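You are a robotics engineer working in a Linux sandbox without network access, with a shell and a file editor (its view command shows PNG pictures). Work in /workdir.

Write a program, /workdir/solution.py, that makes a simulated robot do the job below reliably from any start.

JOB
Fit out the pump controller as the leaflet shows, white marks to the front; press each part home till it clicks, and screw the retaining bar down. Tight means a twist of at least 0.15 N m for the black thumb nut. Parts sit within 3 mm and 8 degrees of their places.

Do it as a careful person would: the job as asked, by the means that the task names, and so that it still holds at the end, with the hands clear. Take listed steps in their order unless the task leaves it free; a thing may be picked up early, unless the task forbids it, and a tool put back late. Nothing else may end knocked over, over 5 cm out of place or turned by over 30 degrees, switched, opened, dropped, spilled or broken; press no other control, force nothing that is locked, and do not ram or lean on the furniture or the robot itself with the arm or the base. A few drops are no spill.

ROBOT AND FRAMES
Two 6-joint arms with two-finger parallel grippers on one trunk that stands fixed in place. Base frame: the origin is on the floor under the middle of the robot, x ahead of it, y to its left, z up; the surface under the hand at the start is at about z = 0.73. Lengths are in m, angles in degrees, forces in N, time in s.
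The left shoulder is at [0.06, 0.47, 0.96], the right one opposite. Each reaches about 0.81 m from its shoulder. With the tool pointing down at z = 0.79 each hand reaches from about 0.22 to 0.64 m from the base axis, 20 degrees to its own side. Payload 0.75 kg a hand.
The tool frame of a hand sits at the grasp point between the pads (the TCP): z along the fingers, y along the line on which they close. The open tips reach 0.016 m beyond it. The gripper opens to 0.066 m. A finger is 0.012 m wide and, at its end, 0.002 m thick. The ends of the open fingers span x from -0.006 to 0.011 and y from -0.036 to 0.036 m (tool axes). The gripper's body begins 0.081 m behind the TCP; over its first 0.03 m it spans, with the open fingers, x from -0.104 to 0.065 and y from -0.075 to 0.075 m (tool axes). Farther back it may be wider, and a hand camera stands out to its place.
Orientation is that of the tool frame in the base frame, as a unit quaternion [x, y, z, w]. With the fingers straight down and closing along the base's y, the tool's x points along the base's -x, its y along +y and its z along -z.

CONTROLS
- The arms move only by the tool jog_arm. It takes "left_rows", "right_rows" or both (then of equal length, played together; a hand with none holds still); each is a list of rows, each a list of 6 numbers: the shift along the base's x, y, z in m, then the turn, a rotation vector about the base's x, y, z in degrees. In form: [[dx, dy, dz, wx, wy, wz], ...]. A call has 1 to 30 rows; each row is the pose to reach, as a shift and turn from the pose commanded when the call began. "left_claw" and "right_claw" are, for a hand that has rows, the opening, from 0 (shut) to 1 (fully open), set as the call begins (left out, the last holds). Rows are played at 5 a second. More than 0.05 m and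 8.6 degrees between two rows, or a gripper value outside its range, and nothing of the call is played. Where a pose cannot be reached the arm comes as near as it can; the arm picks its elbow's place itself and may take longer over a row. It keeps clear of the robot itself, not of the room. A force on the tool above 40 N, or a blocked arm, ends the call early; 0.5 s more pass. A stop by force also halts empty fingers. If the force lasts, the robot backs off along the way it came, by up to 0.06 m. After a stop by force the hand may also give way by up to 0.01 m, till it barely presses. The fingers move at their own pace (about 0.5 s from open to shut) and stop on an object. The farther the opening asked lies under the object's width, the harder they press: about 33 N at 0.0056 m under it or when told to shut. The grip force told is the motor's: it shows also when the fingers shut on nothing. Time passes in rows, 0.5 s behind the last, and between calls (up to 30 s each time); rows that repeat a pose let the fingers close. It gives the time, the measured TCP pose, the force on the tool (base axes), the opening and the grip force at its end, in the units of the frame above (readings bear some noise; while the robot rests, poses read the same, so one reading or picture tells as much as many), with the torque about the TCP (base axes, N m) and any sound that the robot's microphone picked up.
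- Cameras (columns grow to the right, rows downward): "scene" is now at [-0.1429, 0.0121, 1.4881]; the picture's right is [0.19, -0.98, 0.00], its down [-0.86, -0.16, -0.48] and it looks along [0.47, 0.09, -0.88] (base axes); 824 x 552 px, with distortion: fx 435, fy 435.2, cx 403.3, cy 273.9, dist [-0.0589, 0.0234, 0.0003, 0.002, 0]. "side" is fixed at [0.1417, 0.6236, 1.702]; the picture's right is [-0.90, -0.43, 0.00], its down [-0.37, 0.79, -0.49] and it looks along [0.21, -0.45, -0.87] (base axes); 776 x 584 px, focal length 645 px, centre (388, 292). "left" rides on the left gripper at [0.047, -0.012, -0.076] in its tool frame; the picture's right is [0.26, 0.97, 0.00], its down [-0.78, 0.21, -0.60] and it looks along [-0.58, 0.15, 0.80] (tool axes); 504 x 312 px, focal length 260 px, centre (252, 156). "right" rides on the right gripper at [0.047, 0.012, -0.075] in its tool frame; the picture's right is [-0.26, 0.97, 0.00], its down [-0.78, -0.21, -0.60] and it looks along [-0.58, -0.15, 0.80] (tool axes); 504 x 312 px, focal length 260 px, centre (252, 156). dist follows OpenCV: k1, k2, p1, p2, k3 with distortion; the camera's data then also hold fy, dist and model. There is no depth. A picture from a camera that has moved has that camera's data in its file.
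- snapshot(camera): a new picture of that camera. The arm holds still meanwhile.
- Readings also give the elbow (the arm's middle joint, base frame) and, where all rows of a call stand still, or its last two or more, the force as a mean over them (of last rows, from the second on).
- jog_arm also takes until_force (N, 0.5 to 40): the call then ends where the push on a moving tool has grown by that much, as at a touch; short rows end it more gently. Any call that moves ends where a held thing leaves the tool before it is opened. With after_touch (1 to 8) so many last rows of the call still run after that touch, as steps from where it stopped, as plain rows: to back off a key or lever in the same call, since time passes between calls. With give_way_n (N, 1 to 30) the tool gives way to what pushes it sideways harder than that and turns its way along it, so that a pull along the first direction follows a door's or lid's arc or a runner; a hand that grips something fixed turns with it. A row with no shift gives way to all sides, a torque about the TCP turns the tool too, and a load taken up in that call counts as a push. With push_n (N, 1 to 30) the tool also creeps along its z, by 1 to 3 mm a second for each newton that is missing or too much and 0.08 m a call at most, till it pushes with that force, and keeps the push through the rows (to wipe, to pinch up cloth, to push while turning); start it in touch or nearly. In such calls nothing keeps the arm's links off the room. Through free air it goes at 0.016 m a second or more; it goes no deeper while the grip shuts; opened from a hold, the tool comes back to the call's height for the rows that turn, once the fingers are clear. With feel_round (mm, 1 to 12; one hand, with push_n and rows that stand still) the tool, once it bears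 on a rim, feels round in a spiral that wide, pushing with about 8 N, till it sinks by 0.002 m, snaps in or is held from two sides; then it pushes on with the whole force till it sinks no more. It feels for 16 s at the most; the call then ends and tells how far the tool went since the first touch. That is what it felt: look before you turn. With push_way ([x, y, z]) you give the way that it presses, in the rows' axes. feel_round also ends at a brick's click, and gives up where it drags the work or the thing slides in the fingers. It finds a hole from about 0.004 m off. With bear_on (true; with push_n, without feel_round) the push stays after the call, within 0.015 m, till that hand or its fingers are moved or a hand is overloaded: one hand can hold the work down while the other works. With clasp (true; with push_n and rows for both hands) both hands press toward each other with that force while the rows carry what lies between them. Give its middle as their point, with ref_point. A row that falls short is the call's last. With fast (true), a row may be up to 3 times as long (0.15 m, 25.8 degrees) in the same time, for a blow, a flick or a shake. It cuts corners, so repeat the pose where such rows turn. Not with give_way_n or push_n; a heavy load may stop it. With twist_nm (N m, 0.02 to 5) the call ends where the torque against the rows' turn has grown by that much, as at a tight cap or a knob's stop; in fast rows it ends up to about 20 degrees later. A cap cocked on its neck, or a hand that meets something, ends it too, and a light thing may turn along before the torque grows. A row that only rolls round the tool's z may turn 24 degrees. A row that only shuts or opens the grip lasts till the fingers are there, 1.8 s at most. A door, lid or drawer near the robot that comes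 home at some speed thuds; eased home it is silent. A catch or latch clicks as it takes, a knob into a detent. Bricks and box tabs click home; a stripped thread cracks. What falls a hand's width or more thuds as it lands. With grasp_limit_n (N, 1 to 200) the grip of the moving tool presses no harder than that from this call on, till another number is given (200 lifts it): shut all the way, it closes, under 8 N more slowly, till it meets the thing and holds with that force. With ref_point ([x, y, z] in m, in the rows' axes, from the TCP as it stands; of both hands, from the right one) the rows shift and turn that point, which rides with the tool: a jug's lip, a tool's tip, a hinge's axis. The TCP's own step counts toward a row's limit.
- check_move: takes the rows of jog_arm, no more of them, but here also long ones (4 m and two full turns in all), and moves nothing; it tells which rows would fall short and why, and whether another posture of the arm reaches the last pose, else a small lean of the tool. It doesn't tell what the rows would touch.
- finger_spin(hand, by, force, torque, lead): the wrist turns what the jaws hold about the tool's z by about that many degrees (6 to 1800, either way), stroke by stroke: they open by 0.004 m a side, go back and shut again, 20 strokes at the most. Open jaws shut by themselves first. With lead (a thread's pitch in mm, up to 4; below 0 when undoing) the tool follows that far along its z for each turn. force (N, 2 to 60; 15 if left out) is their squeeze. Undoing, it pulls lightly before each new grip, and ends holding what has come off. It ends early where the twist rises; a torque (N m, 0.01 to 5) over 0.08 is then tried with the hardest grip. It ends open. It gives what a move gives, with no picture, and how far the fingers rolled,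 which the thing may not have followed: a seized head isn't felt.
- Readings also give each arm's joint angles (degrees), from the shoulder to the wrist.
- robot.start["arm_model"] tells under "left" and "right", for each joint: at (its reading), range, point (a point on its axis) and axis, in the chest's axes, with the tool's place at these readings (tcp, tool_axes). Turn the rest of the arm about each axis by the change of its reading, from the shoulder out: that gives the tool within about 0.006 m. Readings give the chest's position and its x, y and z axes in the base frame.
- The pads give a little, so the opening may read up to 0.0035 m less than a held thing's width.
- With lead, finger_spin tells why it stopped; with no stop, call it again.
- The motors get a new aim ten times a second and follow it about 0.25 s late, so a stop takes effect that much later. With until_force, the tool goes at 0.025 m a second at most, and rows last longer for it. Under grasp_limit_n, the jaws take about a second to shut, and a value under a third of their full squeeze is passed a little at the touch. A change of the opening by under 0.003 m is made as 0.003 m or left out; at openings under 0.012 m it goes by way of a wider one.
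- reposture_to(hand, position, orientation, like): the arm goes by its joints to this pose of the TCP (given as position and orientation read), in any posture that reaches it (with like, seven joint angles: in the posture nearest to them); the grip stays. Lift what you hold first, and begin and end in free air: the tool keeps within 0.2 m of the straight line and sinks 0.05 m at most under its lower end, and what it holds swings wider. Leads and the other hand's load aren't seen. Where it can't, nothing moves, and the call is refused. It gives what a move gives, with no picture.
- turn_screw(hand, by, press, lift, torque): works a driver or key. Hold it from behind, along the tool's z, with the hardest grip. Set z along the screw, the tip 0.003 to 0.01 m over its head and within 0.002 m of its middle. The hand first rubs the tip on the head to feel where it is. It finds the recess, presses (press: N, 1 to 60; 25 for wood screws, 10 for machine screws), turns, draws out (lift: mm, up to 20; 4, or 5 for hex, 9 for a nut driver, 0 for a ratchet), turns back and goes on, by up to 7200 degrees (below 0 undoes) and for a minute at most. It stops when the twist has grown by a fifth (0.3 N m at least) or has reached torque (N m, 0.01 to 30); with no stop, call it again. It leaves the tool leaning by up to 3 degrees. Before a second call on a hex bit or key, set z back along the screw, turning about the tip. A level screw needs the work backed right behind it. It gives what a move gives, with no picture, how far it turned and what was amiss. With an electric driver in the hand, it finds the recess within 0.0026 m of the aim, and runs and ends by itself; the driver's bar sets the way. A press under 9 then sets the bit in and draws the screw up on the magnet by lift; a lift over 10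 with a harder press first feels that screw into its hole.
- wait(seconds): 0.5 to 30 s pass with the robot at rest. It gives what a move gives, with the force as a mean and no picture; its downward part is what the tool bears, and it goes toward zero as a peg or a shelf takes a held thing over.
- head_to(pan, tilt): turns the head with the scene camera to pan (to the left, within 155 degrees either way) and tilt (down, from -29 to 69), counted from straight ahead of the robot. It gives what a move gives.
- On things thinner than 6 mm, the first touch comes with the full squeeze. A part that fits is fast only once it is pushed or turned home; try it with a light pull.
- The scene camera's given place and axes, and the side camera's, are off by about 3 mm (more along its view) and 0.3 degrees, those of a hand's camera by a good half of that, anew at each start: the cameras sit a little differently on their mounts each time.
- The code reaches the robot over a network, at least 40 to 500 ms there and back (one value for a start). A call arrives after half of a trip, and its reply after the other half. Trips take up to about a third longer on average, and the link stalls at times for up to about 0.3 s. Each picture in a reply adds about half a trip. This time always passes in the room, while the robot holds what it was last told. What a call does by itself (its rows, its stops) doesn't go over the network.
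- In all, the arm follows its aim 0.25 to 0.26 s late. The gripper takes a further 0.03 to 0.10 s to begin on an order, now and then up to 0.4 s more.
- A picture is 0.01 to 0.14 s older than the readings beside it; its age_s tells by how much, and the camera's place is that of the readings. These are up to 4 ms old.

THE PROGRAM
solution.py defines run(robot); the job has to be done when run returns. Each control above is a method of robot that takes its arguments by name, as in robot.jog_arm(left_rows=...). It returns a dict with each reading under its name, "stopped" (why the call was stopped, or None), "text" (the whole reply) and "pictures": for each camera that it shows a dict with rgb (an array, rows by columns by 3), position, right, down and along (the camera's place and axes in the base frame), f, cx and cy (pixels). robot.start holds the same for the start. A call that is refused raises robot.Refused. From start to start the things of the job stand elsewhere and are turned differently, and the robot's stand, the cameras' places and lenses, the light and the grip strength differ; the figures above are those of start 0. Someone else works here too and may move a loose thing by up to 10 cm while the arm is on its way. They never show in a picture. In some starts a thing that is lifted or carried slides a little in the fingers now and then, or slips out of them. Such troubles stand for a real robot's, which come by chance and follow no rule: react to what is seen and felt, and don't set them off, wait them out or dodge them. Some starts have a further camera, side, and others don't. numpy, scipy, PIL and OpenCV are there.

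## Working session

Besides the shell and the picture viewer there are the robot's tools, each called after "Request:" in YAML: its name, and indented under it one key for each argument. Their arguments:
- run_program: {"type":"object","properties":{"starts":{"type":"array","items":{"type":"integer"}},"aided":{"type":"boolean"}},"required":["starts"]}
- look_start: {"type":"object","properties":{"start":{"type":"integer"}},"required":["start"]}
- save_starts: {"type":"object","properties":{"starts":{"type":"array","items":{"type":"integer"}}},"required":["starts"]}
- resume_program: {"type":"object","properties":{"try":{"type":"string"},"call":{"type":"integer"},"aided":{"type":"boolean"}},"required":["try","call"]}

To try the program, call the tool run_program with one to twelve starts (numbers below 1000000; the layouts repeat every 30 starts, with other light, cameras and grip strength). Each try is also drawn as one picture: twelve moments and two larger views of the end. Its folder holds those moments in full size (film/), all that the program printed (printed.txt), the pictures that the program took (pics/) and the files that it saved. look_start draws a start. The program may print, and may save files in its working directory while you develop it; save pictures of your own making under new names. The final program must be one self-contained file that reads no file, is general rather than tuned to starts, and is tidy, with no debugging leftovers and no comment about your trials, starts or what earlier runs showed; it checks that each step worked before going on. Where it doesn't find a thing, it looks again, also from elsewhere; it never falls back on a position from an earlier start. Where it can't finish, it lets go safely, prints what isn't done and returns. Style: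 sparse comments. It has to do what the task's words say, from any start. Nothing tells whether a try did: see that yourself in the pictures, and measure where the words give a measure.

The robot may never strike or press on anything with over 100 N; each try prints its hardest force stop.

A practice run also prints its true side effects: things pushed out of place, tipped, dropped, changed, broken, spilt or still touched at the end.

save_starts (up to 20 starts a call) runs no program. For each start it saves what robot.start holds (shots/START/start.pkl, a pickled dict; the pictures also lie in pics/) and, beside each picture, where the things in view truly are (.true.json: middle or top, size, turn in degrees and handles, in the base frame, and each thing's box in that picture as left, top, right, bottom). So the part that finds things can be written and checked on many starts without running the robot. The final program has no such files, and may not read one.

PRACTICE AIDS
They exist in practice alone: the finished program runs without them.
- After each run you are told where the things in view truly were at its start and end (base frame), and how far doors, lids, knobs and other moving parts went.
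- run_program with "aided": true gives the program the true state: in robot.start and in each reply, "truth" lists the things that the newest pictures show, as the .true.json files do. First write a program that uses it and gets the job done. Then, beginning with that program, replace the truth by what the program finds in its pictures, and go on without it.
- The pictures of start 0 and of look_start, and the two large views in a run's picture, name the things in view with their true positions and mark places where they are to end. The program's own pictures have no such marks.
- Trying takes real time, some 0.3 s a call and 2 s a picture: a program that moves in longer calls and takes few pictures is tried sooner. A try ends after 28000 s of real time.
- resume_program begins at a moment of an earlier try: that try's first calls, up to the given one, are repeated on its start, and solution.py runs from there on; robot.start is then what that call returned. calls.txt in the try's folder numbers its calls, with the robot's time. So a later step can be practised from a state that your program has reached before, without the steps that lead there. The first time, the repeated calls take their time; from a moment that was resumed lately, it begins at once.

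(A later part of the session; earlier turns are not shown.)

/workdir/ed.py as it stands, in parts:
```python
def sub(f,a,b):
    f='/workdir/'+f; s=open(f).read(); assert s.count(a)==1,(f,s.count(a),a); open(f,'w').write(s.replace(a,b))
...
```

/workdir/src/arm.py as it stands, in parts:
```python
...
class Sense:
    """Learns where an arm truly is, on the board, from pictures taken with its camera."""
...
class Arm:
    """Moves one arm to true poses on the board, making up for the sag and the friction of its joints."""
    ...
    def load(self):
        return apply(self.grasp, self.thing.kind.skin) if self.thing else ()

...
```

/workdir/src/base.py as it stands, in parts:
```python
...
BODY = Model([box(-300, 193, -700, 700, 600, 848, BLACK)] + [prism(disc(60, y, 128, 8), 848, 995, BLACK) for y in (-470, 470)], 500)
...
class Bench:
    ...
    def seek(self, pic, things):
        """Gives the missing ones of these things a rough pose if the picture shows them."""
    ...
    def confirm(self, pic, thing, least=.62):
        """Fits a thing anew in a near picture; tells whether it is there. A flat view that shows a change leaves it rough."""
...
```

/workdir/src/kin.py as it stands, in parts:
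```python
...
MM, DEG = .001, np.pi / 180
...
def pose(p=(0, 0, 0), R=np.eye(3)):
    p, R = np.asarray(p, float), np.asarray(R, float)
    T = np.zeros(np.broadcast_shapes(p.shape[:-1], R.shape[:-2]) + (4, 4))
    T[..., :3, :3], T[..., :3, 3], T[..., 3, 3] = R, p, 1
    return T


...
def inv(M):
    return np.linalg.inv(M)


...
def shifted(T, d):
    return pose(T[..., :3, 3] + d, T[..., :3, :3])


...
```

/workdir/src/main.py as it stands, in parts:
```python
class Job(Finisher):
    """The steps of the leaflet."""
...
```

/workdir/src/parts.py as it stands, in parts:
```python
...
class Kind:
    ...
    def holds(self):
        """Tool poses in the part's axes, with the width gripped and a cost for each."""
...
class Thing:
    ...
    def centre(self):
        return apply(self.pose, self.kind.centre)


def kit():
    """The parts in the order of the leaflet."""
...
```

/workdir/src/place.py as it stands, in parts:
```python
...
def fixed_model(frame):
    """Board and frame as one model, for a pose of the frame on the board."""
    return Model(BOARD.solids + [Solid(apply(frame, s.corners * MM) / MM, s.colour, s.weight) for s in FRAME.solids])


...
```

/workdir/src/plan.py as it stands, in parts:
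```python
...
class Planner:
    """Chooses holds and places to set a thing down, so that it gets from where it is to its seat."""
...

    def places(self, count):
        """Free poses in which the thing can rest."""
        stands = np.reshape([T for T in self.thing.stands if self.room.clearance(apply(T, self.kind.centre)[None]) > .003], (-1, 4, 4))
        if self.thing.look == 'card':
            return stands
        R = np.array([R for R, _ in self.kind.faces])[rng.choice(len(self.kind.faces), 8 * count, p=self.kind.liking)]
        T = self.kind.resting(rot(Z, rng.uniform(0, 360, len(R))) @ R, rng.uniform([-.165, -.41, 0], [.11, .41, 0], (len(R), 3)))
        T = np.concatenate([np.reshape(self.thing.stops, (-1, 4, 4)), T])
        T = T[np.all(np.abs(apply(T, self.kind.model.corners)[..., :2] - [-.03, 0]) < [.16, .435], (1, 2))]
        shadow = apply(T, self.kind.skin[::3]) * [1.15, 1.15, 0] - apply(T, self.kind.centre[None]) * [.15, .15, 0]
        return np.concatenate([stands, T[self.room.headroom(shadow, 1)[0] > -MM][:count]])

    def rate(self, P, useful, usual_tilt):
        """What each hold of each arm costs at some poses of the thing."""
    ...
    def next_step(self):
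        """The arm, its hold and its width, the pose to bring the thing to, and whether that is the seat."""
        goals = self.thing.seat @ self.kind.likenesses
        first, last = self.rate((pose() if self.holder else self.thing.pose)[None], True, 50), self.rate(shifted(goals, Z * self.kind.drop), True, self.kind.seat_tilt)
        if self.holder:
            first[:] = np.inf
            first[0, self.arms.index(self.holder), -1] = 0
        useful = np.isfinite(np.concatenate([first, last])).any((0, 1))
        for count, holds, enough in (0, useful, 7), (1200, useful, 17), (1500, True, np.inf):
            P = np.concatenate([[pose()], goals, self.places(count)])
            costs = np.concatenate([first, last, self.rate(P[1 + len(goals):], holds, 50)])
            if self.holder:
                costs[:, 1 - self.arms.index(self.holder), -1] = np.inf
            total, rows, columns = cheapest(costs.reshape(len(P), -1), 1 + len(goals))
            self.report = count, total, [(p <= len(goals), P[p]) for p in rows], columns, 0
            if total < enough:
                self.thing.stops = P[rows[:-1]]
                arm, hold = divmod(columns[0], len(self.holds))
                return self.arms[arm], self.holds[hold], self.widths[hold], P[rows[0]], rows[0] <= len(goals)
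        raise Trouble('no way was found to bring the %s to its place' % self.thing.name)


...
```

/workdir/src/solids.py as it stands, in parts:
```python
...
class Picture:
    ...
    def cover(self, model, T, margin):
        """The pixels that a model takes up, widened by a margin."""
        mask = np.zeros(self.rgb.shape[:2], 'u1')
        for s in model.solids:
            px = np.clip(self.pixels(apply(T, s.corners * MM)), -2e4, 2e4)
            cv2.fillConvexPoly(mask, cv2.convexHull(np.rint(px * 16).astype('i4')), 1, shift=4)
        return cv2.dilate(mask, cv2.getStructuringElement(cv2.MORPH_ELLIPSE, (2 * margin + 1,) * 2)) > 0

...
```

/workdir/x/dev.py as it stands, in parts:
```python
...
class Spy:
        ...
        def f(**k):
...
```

```bash
cd /workdir && cat x/dev.py x/full.py x/e6.py build.py devlib.py pv.py lg.py blob.py ed.py
```

```text
import sys, pickle, time, traceback, base64, zlib, copy
np.set_printoptions(suppress=True,linewidth=200,precision=2)
class Spy:
    def __init__(s, r): s.r=r; s.start=r.start; s.Refused=r.Refused; s.calls=[]; s.lastpic=None; s.n0=0; s.truth=r.start.get('truth')
    @property
    def n(s): return s.n0+len(s.calls)
    def __getattr__(s, n):
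        def f(**k):
            try: a=getattr(s.r,n)(**k)
            except s.r.Refused as e:
                s.calls.append((n,k,{'refused':str(e)})); log('REFUSED',n,str(e)[:150]); raise
            if n=='snapshot': s.lastpic=dict(a['pictures'][k['camera']],cam=k['camera'])
            if 'truth' in a: s.truth=a['truth']
            s.calls.append((n,k,{x:v for x,v in a.items() if x not in('pictures','truth')}))
            if a.get('stopped'): log('stopped',a['stopped'])
            return a
        return f
D=type('D',(),{})(); D.lines=[]; D.pics=[]; D.points={}; D.extra=[]
def log(*a):
    D.lines.append('%4d %4.0f '%(D.spy.n,time.time()-D.t0)+' '.join(('%.2f'%x if isinstance(x,(float,np.floating)) else str(x)) for x in a))
def tw(A,B): return np.round(unscrew(inv(A)@B)/np.r_[[MM]*3,[DEG]*3],1)
def err(A,B): return np.round(np.r_[(B-A)[:3,3]/MM,turn_between(A,B)/DEG],1)
def state(b):
    return dict(n=D.spy.n,base=b.base,frame=b.frame,frame_doubt=b.frame_doubt,busy=b.busy and b.busy.hand,
      things=[{k:v for k,v in vars(t).items() if k not in('kind','stands','shunned')} for t in b.things],
      arms={h:dict({k:v for k,v in vars(a).items() if k not in('robot','sense','thing','reply')},sense=vars(a.sense),thing=a.thing and b.things.index(a.thing)) for h,a in b.arms.items()})
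def checkpoint(b,tag):
    D.points[D.spy.n]=(tag,pickle.dumps(state(b))); log('## point',tag)
def restore(cls,spy,blob):
    s=pickle.loads(zlib.decompress(base64.b64decode(blob))); b=cls.__new__(cls); b.robot=spy; b.base=s['base']; b.things=kit(); b.arms={}; spy.n0=s['n']
    b.frame=s.get('frame',pose()); b.frame_doubt=s.get('frame_doubt',doubt([2,2,0],[0,0,.6])); b.fixed=fixed_model(b.frame)
    for t,v in zip(b.things,s['things']): vars(t).update(v)
    for h,v in s['arms'].items():
        a=Arm.__new__(Arm); a.clicks=0; vars(a).update(v); a.robot=spy; a.sense=Sense.__new__(Sense); vars(a.sense).update(v['sense']); a.thing=None if v['thing'] is None else b.things[v['thing']]; a.reply=spy.start; b.arms[h]=a
    b.busy=b.arms.get(s['busy']); return b
def wrap(cls,name,after):
    f=getattr(cls,name)
    def g(self,*a,**k):
        r=f(self,*a,**k); after(self,r,*a,**k); return r
    setattr(cls,name,g)
def keep(b,pic,arm=None):
    d=dict(D.spy.lastpic); d['rgb']=cv2.imencode('.jpg',np.ascontiguousarray(d['rgb'][...,2::-1]),[1,96,cv2.IMWRITE_JPEG_SAMPLING_FACTOR,cv2.IMWRITE_JPEG_SAMPLING_FACTOR_444])[1]
    D.pics.append(dict(d,n=D.spy.n,place=pic.place,spread=pic.spread,cast=pic.cast,mount=arm and arm.sense.mount,gap=arm and arm.gap,tag='',show=[],poses=[t.pose for t in b.things],base=b.base,frame=b.frame))
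def a_look(b,pic,arm):
    keep(b,pic,arm); f=pic.fit
    if not pic.placed or f.surprise>12: log('  look p%d'%(len(D.pics)-1),pic.placed,f.score,f.length,f.surprise)
def a_confirm(b,ok,pic,t,*k):
    f=b.last_fit; D.pics[-1]['show'].append((b.things.index(t),f.on_board)); D.pics[-1]['tag']+=' conf'
    log('  confirm p%d'%(len(D.pics)-1),t.name,'ROUGH' if ok and t.rough else ok,f.score,f.colour,f.merit,np.round(apply(f.on_board,t.kind.centre)/MM,1),'up',f.on_board[2,:3].round(2))
def a_study(b,moved,arm,*k):
    f,l=b.both; D.pics[-1]['show'].append((b.things.index(arm.thing),D.pics[-1]['place']@b.last_fit.pose)); D.pics[-1]['tag']+=' study'
    log('  study p%d'%(len(D.pics)-1),'firm' if b.last_fit is f else 'LOOSE' if b.last_fit is l else 'FLIPPED',f.score,f.surprise,l.score,'moved',moved,tw(f.pose,l.pose) if b.last_fit is l else '','gap %.1f'%(arm.gap/MM),tiperr(arm) if abs(tiperr(arm)[:3]).max()<90 else '')
def a_plan(p,r):
    count,total,path,grips,it=p.report; H=len(p.holds); prev=p.thing.pose; d=[]
    for (seat,T),g in zip(path,grips):
        h=p.holds[g%H]; tl=lambda A:-1 if A is None else np.arccos(-(A@h)[2,2])/DEG
        d.append('%s w%.0f c%.1f %.0f>%.0f(%s)'%('LR'[g//H],p.widths[g%H]/MM,p.costs[g%H],tl(prev),tl(T),'seat' if seat else '%d,%d %s'%(T[0,3]/MM,T[1,3]/MM,'up' if T[2,2]>.9 else 'ly'))); prev=T
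    log('plan',p.thing.name,count,total,*d)
wrap(Bench,'look',a_look); wrap(Bench,'overview',lambda b,pic:keep(b,pic)); wrap(Bench,'confirm',a_confirm); wrap(Handler,'study',a_study); wrap(Planner,'next_step',a_plan)
def said(arm): return [l for l in arm.reply['text'].split('\n') if not l.startswith(('time','left_','right_','chest','head','left j','right j','stops so'))]
def tiperr(arm):
    T=arm.tool@arm.grasp; tip=arm.thing.kind.tips.mean(0); seat=arm.thing.seat
    return np.round(np.r_[(apply(T,tip)-apply(seat,tip))/MM,turn_between(seat,T)/DEG],1)
def a_rise(b,r,pic,t):
    D.pics[-1]['show'].append((b.things.index(t),pic.place@b.last_fit.pose)); D.pics[-1]['tag']+=' rise'
    log('  rise p%d'%(len(D.pics)-1),t.name,r and r/MM,b.last_fit.score,err(t.seat,pic.place@b.last_fit.pose))
wrap(Fitter,'bear',lambda b,r,arm,force:log('  bear',force,tiperr(arm),arm.force,said(arm) or ''))
wrap(Fitter,'line_up',lambda b,r,arm,*k,**kw:log(' lined',tiperr(arm)))
wrap(Fitter,'into_socket',lambda b,r,arm,o:log(' IN',r,tiperr(arm)))
wrap(Fitter,'into_slot',lambda b,r,arm,o:log(' IN',r,tiperr(arm)))
wrap(Finisher,'onto_stud',lambda b,r,arm,o:log(' IN',r,tiperr(arm)))
wrap(Finisher,'onto_studs',lambda b,r,arm,o:log(' IN',r,tiperr(arm),b.height(arm)/MM))
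wrap(Fitter,'push',lambda b,r,arm:log(' pushed',arm.clicks,tiperr(arm)))
wrap(Fitter,'fetch',lambda b,r,t:checkpoint(b,'over '+t.name))
wrap(Fitter,'rise',a_rise)
wrap(Bench,'follow_frame',lambda b,r,pic:log('  frame',b.frame_fit.score,b.frame_fit.length,b.frame_fit.surprise,err(pose(),b.frame)[[0,1,5]],np.sqrt(b.frame_doubt[0,0])/MM))
wrap(Arm,'feel',lambda a,r,*k:log('  feel',tiperr(a),a.force,said(a)))
wrap(Fitter,'poke',lambda b,r,arm,*k:log('POKED',arm.clicks))
wrap(Handler,'pick',lambda b,r,arm,*k:log('picked',arm.thing is not None,arm.gap/MM,arm.grip))
wrap(Finisher,'best_stroke',lambda b,r,t:log('stroke',r[0].hand,np.arccos(-r[1][2,2])/DEG,r[2][0],r[2][-1]))
wrap(Finisher,'turn',lambda b,r,arm,nut,hold,*k,**o:o and log('  turned',err(nut.seat,arm.tool@inv(hold)),arm.force,'tw',arm.twist,arm.gap/MM,arm.grip,said(arm) or ''))
wrap(Handler,'release',lambda b,r,arm,t,g,d:d<.04 and checkpoint(b,'released'))
wrap(Job,'install',lambda b,r,t:checkpoint(b,'done '+t.name))
wrap(Job,'back_off',lambda b,r:log('BACK OFF',sys.exc_info()[1]))
_next=Planner.next_step
def next_step(p):
    try: return _next(p)
    except Trouble: D.extra.append(('plan',state(D.b),D.b.things.index(p.thing))); raise
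Planner.next_step=next_step
BLOB=None
def begin(robot,cls):
    D.spy=Spy(robot); D.t0=time.time()
    if BLOB: D.b=restore(cls,D.spy,BLOB); return D.b
    b=D.b=cls(D.spy); b.set_up(); log('set up',b.base[:3,3],[t.name for t in b.things if t.pose is None]); return b
_route=Arm.route
def route(a,T,room,gap):
    try: return _route(a,T,room,gap)
    except Trouble: log('NO ROUTE'); D.extra.append(('route',state(D.b),a.hand,T)); raise
Arm.route=route
def end():
    with contextlib.suppress(Exception): checkpoint(D.b,'end')
    open('log.txt','w').write('\n'.join(D.lines)+'\n')
    pickle.dump(dict(pics=D.pics,points=D.points,calls=D.spy.calls,n0=D.spy.n0,extra=D.extra),open('dev.pkl','wb'))
    print(D.spy.n,'calls',round(time.time()-D.t0),'s')
def run(robot):
    b=None
    try:
        b=begin(robot,Job)
        if not BLOB:
            for t in b.things:
                if not t.stands:
                    with contextlib.suppress(Trouble): b.find(t)
            checkpoint(b,'surveyed')
        for t in b.things:
            if not t.done: b.install(t)
    except Trouble as e: log('FAILED',e)
    except Exception: log('CRASH',traceback.format_exc()[-700:].replace('\n','|'))
    try: b.clear_hands()
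    except Trouble as e: log('FAILED',e)
    except Exception: log('CRASH',traceback.format_exc()[-700:].replace('\n','|'))
    end(); print('not done',[t.name for t in b.things if not t.done][:1])
def tighten(self, arm, nut, hold, angles, height):
    checkpoint(self,'seated')
    a=angles[0]
    for grip in 12,18,25,200:
        arm.claw(0, grasp_limit_n=grip)
        for k in range(5):
            if a-3<angles[-1]: break
            a-=3
            arm.follow([arm.sense.joints(self.round_stud(nut,hold,a,height))],rest=2)
            log('  tight',grip,a,err(nut.seat,arm.tool@inv(hold)),'tw',arm.twist,arm.grip,said(arm) or '')
        arm.claw(NUT_GAP)
    self.release(arm,nut,NUT_GAP,.041)
    self.rise(self.look(arm),nut)
    return True
Finisher.tighten=tighten
import sys
mods=open('/workdir/src/ORDER').read().split()
s=''.join(open(f'/workdir/src/{m}.py').read() for m in mods)
for f in sys.argv[1:]: s+='\n\n'+open(f).read()
compile(s,'solution.py','exec')
open('/workdir/solution.py','w').write(s)
print(len(s.splitlines()),'lines')
import pickle,sys,time,os
MODS=open('/workdir/src/ORDER').read().split()
for f in MODS: exec(compile(open(f'/workdir/src/{f}.py').read(),f'/workdir/src/{f}.py','exec'))
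def overlay(pic,things_list,sc=2,flip=True,tag='',crop=None):
    im=cv2.resize(np.ascontiguousarray(pic.rgb[...,::-1]),None,fx=sc,fy=sc,interpolation=cv2.INTER_CUBIC)
    for k,things in enumerate(things_list):
        o=Outline(pic,things,most=4000)
        for p,c in zip(o.px,o.crease):
            u=np.rint((p+.5)*sc-.5).astype(int); im[u[1]:u[1]+1+(sc>2.5),u[0]:u[0]+1+(sc>2.5)]=[(255,0,255),(0,0,255),(255,255,0)][k%3] if not c else (0,255,255)
    if crop is not None:
        c,w=crop; im=cv2.getRectSubPix(im,(w,w),tuple(float(v) for v in np.rint((np.array(c)+.5)*sc)-.5))
    if flip: im=im[::-1,::-1].copy()
    cv2.putText(im,tag,(4,14),0,0.45,(0,255,255),1)
    return im
def sheet(ims,cols,out='/workdir/v/a.png'):
    h=max(i.shape[0] for i in ims); w=max(i.shape[1] for i in ims)
    ims=[cv2.copyMakeBorder(i,0,h-i.shape[0],0,w-i.shape[1],0) for i in ims]
    while len(ims)%cols: ims.append(np.zeros_like(ims[0]))
    cv2.imwrite(out,np.vstack([np.hstack(ims[k:k+cols]) for k in range(0,len(ims),cols)]))
np.set_printoptions(suppress=True,linewidth=200,precision=3)
from devlib import *
# pv.py run cols scale [cropmm] idx...   (idx like 5 or 3-9)
def load(run): return pickle.load(open(f'/workdir/runs/{run}/dev.pkl','rb'))
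def getpic(d):
    d=dict(d); d['rgb']=cv2.imdecode(d['rgb'],1)[...,::-1].copy(); p=Picture(d); p.place,p.spread,p.cast=d['place'],d['spread'],d['cast']; p.fixed=fixed_model(d['frame']) if 'frame' in d else FIXED
    if d['mount'] is not None: p.hidden=p.cover(finger_model(d['gap']),inv(d['mount']),4)
    return p
if __name__=='__main__':
    K=kit(); ims=[]; cols,sc,crop=int(sys.argv[1]),float(sys.argv[2]),int(sys.argv[3])
    for a in sys.argv[4:]:
        if 'start' in a: R=load(a); name=a; continue
        r=[int(x) for x in a.split('-')]
        for k in range(r[0],min(r[-1]+1,len(R['pics']))):
            d=R['pics'][k]; p=getpic(d); shown={i:T for i,T in d['show']}
            others=[(K[i].kind.model,T) for i,T in enumerate(d['poses']) if T is not None and i not in shown]
            L=[seen_from(p.place,[(K[i].kind.model,T),(p.fixed,pose())]+others) for i,T in shown.items()][-1:]
            if sc>0: L.append(seen_from(p.place,[(p.fixed,pose())]+others+[(K[i].kind.model,T) for i,T in shown.items()]))
            c=None
            if crop and shown:
                i,T=d['show'][-1]; c=(np.clip(p.pixels(apply(inv(p.place)@T,K[i].kind.centre)),0,p.size),crop)
            ims.append(overlay(p,L,sc=abs(sc),flip=d['cam']!='scene',crop=c,tag=f'{name[4:]} p{k} n{d["n"]}'+d['tag']))
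    sheet(ims,cols)
import sys,re
# lg.py run from to [skip regex]
L=open(f'/workdir/runs/{sys.argv[1]}/log.txt').read().split('\n')
a,b=int(sys.argv[2]),int(sys.argv[3]); skip=sys.argv[4] if len(sys.argv)>4 else r'study p\d+ firm.*moved 0\.|confirm.*True'
for l in L:
    m=re.match(r'\s*(\d+)\s+(\d+) (.*)',l)
    if m and a<=int(m[1])<=b and not (skip and re.search(skip,l)):
        s=re.sub(r'\s+',' ',m[3]).replace('[ ','[').replace(' ]',']').replace('. ',' ').replace("the right tool went since the first touch",'went').replace("the left tool went since the first touch",'went').replace('; the commanded pose is now the measured one','')
        print(m[1],s[:int(sys.argv[5]) if len(sys.argv)>5 else 150])
import pickle,sys,base64,zlib
R=pickle.load(open(f'runs/{sys.argv[1]}/dev.pkl','rb'))
if len(sys.argv)==2: print({n:p[0] for n,p in R['points'].items()})
else:
    open('x/blob.py','w').write('BLOB=%r\n'%base64.b64encode(zlib.compress(R['points'][int(sys.argv[2])][1])))
    print(R['points'][int(sys.argv[2])][0])
def sub(f,a,b):
    f='/workdir/'+f; s=open(f).read(); assert s.count(a)==1,(f,s.count(a),a); open(f,'w').write(s.replace(a,b))
def swap(f,start,end,new):
    """replaces from `start` up to (not including) `end`; end None = to the end of the file"""
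    f='/workdir/'+f; s=open(f).read(); assert s.count(start)==1,(f,s.count(start),start); i=s.index(start); j=len(s) if end is None else s.index(end,i+1)
    open(f,'w').write(s[:i]+new+s[j:])
```

```bash
cd /workdir && cat tplan.py; ls runs | tail -8; python lg.py 031_start9 0 9999 | tail -25
```

```text
from devlib import *
import json
def fake(N):
    st=pickle.load(open(f'shots/{N}/start.pkl','rb'))
    tr={}
    for f in ('scene','side','left','right'):
        try: J=json.load(open(f'shots/{N}/pics/000_{f}.true.json'))
        except FileNotFoundError: continue
        J=J['things'] if isinstance(J,dict) else J
        for t in J: tr[(t['name'],tuple(t['centre']))]=t
    tr=list(tr.values())
    F=[t for t in tr if t['name']=='controller frame'][0]['centre']; o=np.array([F[0],F[1],.74])
    b=Bench.__new__(Bench); b.base=pose(-o); b.things=kit(); b.arms={}; b.busy=None
    for h in HANDS:
        a=Arm.__new__(Arm); a.hand=h; a.sense=Sense(h,b.base,pose()); a.thing=None; a.gap=OPEN; b.arms[h]=a
    for th in b.things:
        w={'green':'green term','grey':'grey term','amber':'relay','steel':'supply','black':'nut','bar':'retaining','card':th.name.split()[0]+' plug-in'}[th.look]
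        c=[t for t in tr if w in t['name']]
        if not c: print('missing',th.name); continue
        t=c[0]; tr.remove(t); c=np.array(t['centre'])-o
        if th.stands:
            th.pose=min(th.stands,key=lambda T:abs(T[1,3]-c[1])+.01*((T[0,0]>0)!=(t['yaw']<0)))
        else:
            R=UPRIGHT if t['tilt']<45 else ON_LEFT if th.look=='steel' else ON_FRONT
            th.pose=th.kind.resting(rot(Z,t['yaw']+90)@R,c*[1,1,0])
        th.rough=False
    return b,o
if __name__=='__main__':
  for N in map(int,sys.argv[1:]):
    b,o=fake(N); print('==',N,o)
    for th in b.things:
        t=time.time()
        if th.pose is None: th.pose=th.seat; continue
        P=Planner(b,th)
        try: P.next_step(); ok=''
        except Trouble as e: ok='FAIL'
        count,total,path,grips,it=P.report; H=len(P.holds); prev=th.pose; d=[]
        for (seat,T),g in zip(path,grips):
            h=P.holds[g%H]; tl=lambda A:np.arccos(-(A@h)[2,2])/DEG
            d.append('%s w%.0f c%.1f %.0f>%.0f(%s)'%('LR'[g//H],P.widths[g%H]/MM,P.costs[g%H],tl(prev),tl(T),'seat' if seat else '%d,%d %s'%(T[0,3]/MM,T[1,3]/MM,'up' if T[2,2]>.9 else 'ly'))); prev=T
        print(th.name[:11].ljust(11),ok,count,'%.1f'%total,' '.join(d),'it',it,'%.1fs'%(time.time()-t))
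        th.pose=th.seat
029_start4
030_start4
031_start0
031_start1
031_start10
031_start14
031_start3
031_start9
139  bear 8 [0.3 -0 9.8 -0 -0 -0.2] [-5.4 -4 7.8] 
140  feel [0.6 -0.3 9.6 -0.6 -0.2 -0.7] [-7.7 -7.5 9.4] ['went: [0.0001, -0.0002, -0.0001]']
141  bear 18 [-0.2 -0.7 9.5 -0.2 -0.3 1.5] [1.4 1.7 20.2] 
142 stopped stopped in row 3 (right hand): it sank and bears again, or is held from two sides
142  feel [-4.5 -8.2 1.8 -1.7 1.1 3.1] [4.8 3.5 2.7] ['went: [-0.0037, -0.0066, -0.0081]', 'stopped in row 3 (right hand): it sank and bears again, or is 
143  bear 18 [-3.9 -7.7 1.2 -0.7 -0.6 0.4] [1 2.4 16.4] 
144  bear 18 [-4 -7.5 1.2 -0.5 -0.4 0.1] [-5.6 -2.5 17.5] 
145  bear 26 [-4 -7.5 1 -0.4 -0.3 -0.1] [1.4 1.4 27.1] 
146  bear 34 [-4 -7.4 0.8 -0.3 -0.2 -0.1] [4 5 33.2] 
146  pushed 0 [-4 -7.4 0.8 -0.3 -0.2 -0.1]
147  bear 0 [-4.6 -3 2 1.3 0.6 -1.1] [0.5 0.1 0.1] 
148  frame 0.72 885 7.57 [4.5 -0.9 1.7] 1.09
148  IN True [-14.6 -0.4 2.3 1.4 0.6 -2.5]
151 ## point released
152  frame 0.69 1392 0.04 [4.6 -0.9 1.7] 0.66
152  rise p45 grey plug None 0.25 [0.5 -0 -2.2 0 0.9 0.]
152 plan grey plug 1500 26.65 R w26 c6.6 40>50(-19,-398 ly) R w31 c0.6 55>35(seat)
154  frame 0.65 741 3.25 [5 -0.5 1.8] 0.46
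154  confirm p46 grey plug False 0.28 0.63 0.54 [-48.3 -134.9 38.2] up [0.94 -0.34 0.05]
154 picked False 49.80 0.10
156  frame 0.72 447 0.18 [5 -0.6 1.8] 0.39
157 BACK OFF File "solution.py", line 1795, in g| r=f(self,*a,**k); after(self,r,*a,**k); return r| File "solution.py", line 1331, in next_step| raise Tro
158 BACK OFF File "solution.py", line 1795, in g| r=f(self,*a,**k); after(self,r,*a,**k); return r| File "solution.py", line 1331, in next_step| raise Tro
158 FAILED Traceback (most recent call last):
159 BACK OFF NoneType: None|
```

```bash
cd /workdir && cat > t5.py <<'E'
from pv import *
import copy
def restore(s):
    b=Job.__new__(Job); b.base=s['base']; b.things=kit(); b.arms={}
    b.frame=s['frame']; b.frame_doubt=s['frame_doubt']; b.fixed=fixed_model(b.frame)
    for t,v in zip(b.things,s['things']): vars(t).update(v)
    for h,v in s['arms'].items():
        a=Arm.__new__(Arm); a.clicks=0; vars(a).update(v); a.sense=Sense.__new__(Sense); vars(a.sense).update(v['sense']); a.thing=None if v['thing'] is None else b.things[v['thing']]; b.arms[h]=a
    b.busy=b.arms.get(s['busy']); return b
def show(P,th):
    count,total,path,grips,it=P.report; H=len(P.holds); prev=th.pose; d=[]
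    for (seat,T),g in zip(path,grips):
        h=P.holds[g%H]; tl=lambda A:-1 if A is None else np.arccos(-(A@h)[2,2])/DEG
        d.append('%s w%.0f c%.1f %.0f>%.0f(%s)'%('LR'[g//H],P.widths[g%H]/MM,P.costs[g%H],tl(prev),tl(T),'seat' if seat else '%d,%d %s'%(T[0,3]/MM,T[1,3]/MM,'up' if T[2,2]>.9 else 'ly'))); prev=T
    print(th.name,count,'%.1f'%total,' '.join(d))
if __name__=='__main__':
    R=load(sys.argv[1])
    for e in R['extra'][:1]:
        print(e[0]); b=restore(e[1]); th=b.things[e[2]]; print(th.pose,th.centre)
        P=Planner(b,th)
        first=P.rate(th.pose[None],True,50); print(np.isfinite(first).sum((0,2)))
        try: P.next_step()
        except Trouble as x: print(x)
        show(P,th)
E
python t5.py 031_start9; python pv.py 2 1.5 0 031_start9 45-47
```

```text
(no output)
```

View /workdir/v/a.png

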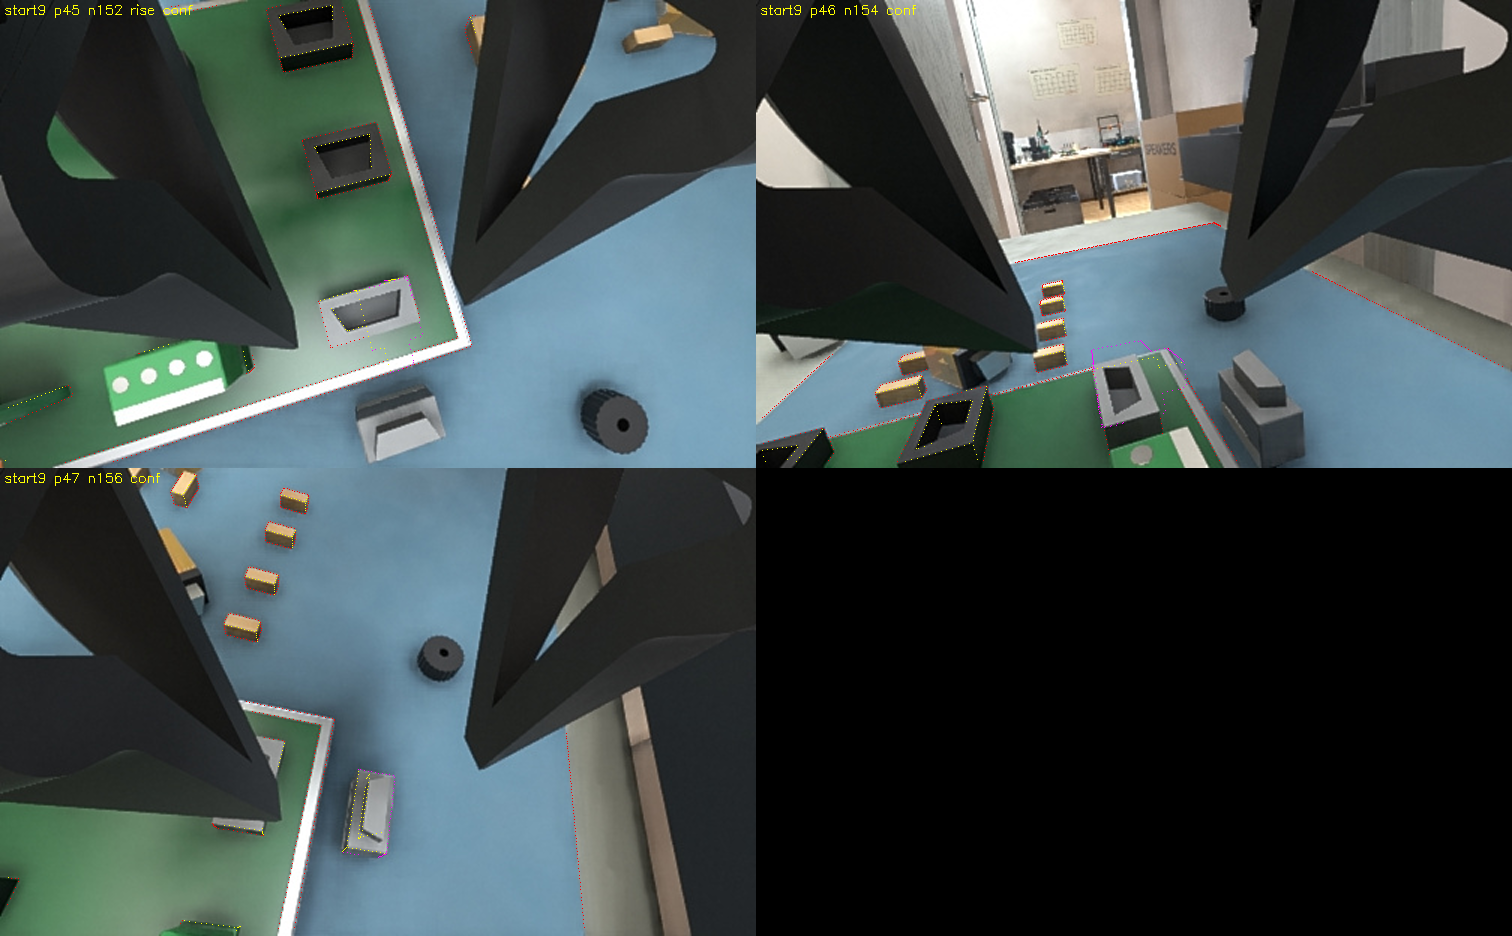

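```bash
cd /workdir && cat > t6.py <<'E'
from t5 import *
R=load('031_start9'); print({n:p[0] for n,p in R['points'].items()})
s=pickle.loads(R['points'][151][1]); b=restore(s); th=b.things[1]
th.pose=R['pics'][47]['show'][-1][1]; print(th.pose, th.centre)
b.frame=R['pics'][47]['frame']; b.fixed=fixed_model(b.frame)
P=Planner(b,th)
first=P.rate(th.pose[None],True,50); print(np.isfinite(first).sum((0,2)), first.min())
for w in np.unique(P.widths): print(w, np.isfinite(first[0][:,P.widths==w]).sum())
t=time.time()
try: P.next_step()
except Trouble as x: print(x)
show(P,th); print(time.time()-t)
E
python t6.py
```

```text
{23: 'surveyed', 49: 'over green plug', 70: 'released', 71: 'done green plug', 127: 'over grey plug', 151: 'released'}
[[ 1.     0.026 -0.014 -0.092]
 [ 0.026 -1.    -0.011 -0.139]
 [-0.014  0.01  -1.     0.018]
 [ 0.     0.     0.     1.   ]] [-0.092 -0.139  0.011]
[ 0 34] 1.4314468
0.016 1
0.026000000000000002 0
0.031 33
no way was found to bring the grey plug to its place
grey plug 1500 inf 
5.5574631690979
```

```bash
cd /workdir && python - <<'E'
from ed import *
sub('src/plan.py','''    def places(self, count):
        """Free poses in which the thing can rest."""''','''    def places(self, count, any_face=False):
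        """Free poses in which the thing can rest."""''')
sub('src/plan.py',"8 * count, p=self.kind.liking)]","8 * count, p=None if any_face else self.kind.liking)]")
sub('src/plan.py',"for count, holds, enough in (0, useful, 7), (1200, useful, 17), (1500, True, np.inf):\n            P = np.concatenate([[pose()], goals, self.places(count)])",
 "for count, holds, any_face, enough in (0, useful, False, 7), (1200, useful, False, 17), (1500, True, False, 40), (2500, True, True, np.inf):\n            P = np.concatenate([[pose()], goals, self.places(count, any_face)])")
E
python t6.py | tail -2
cat > t7.py <<'E'
from t5 import *
R=load('031_start10')
n=min(R['points']); b=restore(pickle.loads(R['points'][n][1]))
pic=getpic(R['pics'][0]); pic.hidden=pic.cover(BODY, inv(pic.place) @ shifted(b.base, [-.013, 0, -.013]), 0)
for t in b.things:
    if t.look!='card': t.pose=None
t0=time.time(); b.seek(pic,b.things); print(time.time()-t0)
for t in b.things: print(t.name, None if t.pose is None else t.centre.round(3))
for k in range(1,12):
    d=R['pics'][k]
    for i,T in d['show']:
        p=getpic(d); th=b.things[i]; th.pose=T; th.rough=True; t0=time.time()
        print(k,th.name,b.confirm(p,th),th.rough,round(b.last_fit.merit,2),th.centre.round(3),round(time.time()-t0,1))
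E
python t7.py
```

```text
grey plug 2500 24.1 R w31 c0.6 1>0(95,-225 ly) R w16 c1.1 45>45(-19,-344 ly) R w16 c0.5 60>30(seat)
12.380704641342163
11.863796710968018
green plug [-0.135 -0.033  0.008]
grey plug [-0.048 -0.293  0.008]
rear relay [ 0.014 -0.284  0.011]
front relay [-0.111 -0.334  0.011]
supply module [ 0.123 -0.399  0.02 ]
red card [0.024 0.265 0.058]
yellow card [0.024 0.4   0.058]
blue card [0.026 0.31  0.058]
black card [0.024 0.22  0.058]
orange card [0.024 0.355 0.058]
retaining bar [-0.104  0.311  0.016]
left thumb nut [-0.075 -0.238  0.007]
right thumb nut [-0.115 -0.213  0.007]
3 green plug True False 0.92 [-0.134 -0.033  0.008] 1.7
4 grey plug True False 0.97 [-0.184  0.395  0.012] 1.5
7 rear relay True False 1.08 [ 0.013 -0.284  0.011] 1.9
8 front relay True False 1.1 [-0.111 -0.335  0.011] 2.3
9 supply module True False 0.94 [ 0.126 -0.397  0.019] 6.1
10 left thumb nut True False 1.04 [-0.075 -0.238  0.007] 0.3
11 right thumb nut True False 1.06 [-0.115 -0.213  0.007] 0.3
```

```bash
cd /workdir && python build.py x/dev.py x/e6.py x/full.py
```

```text
1966 lines
```

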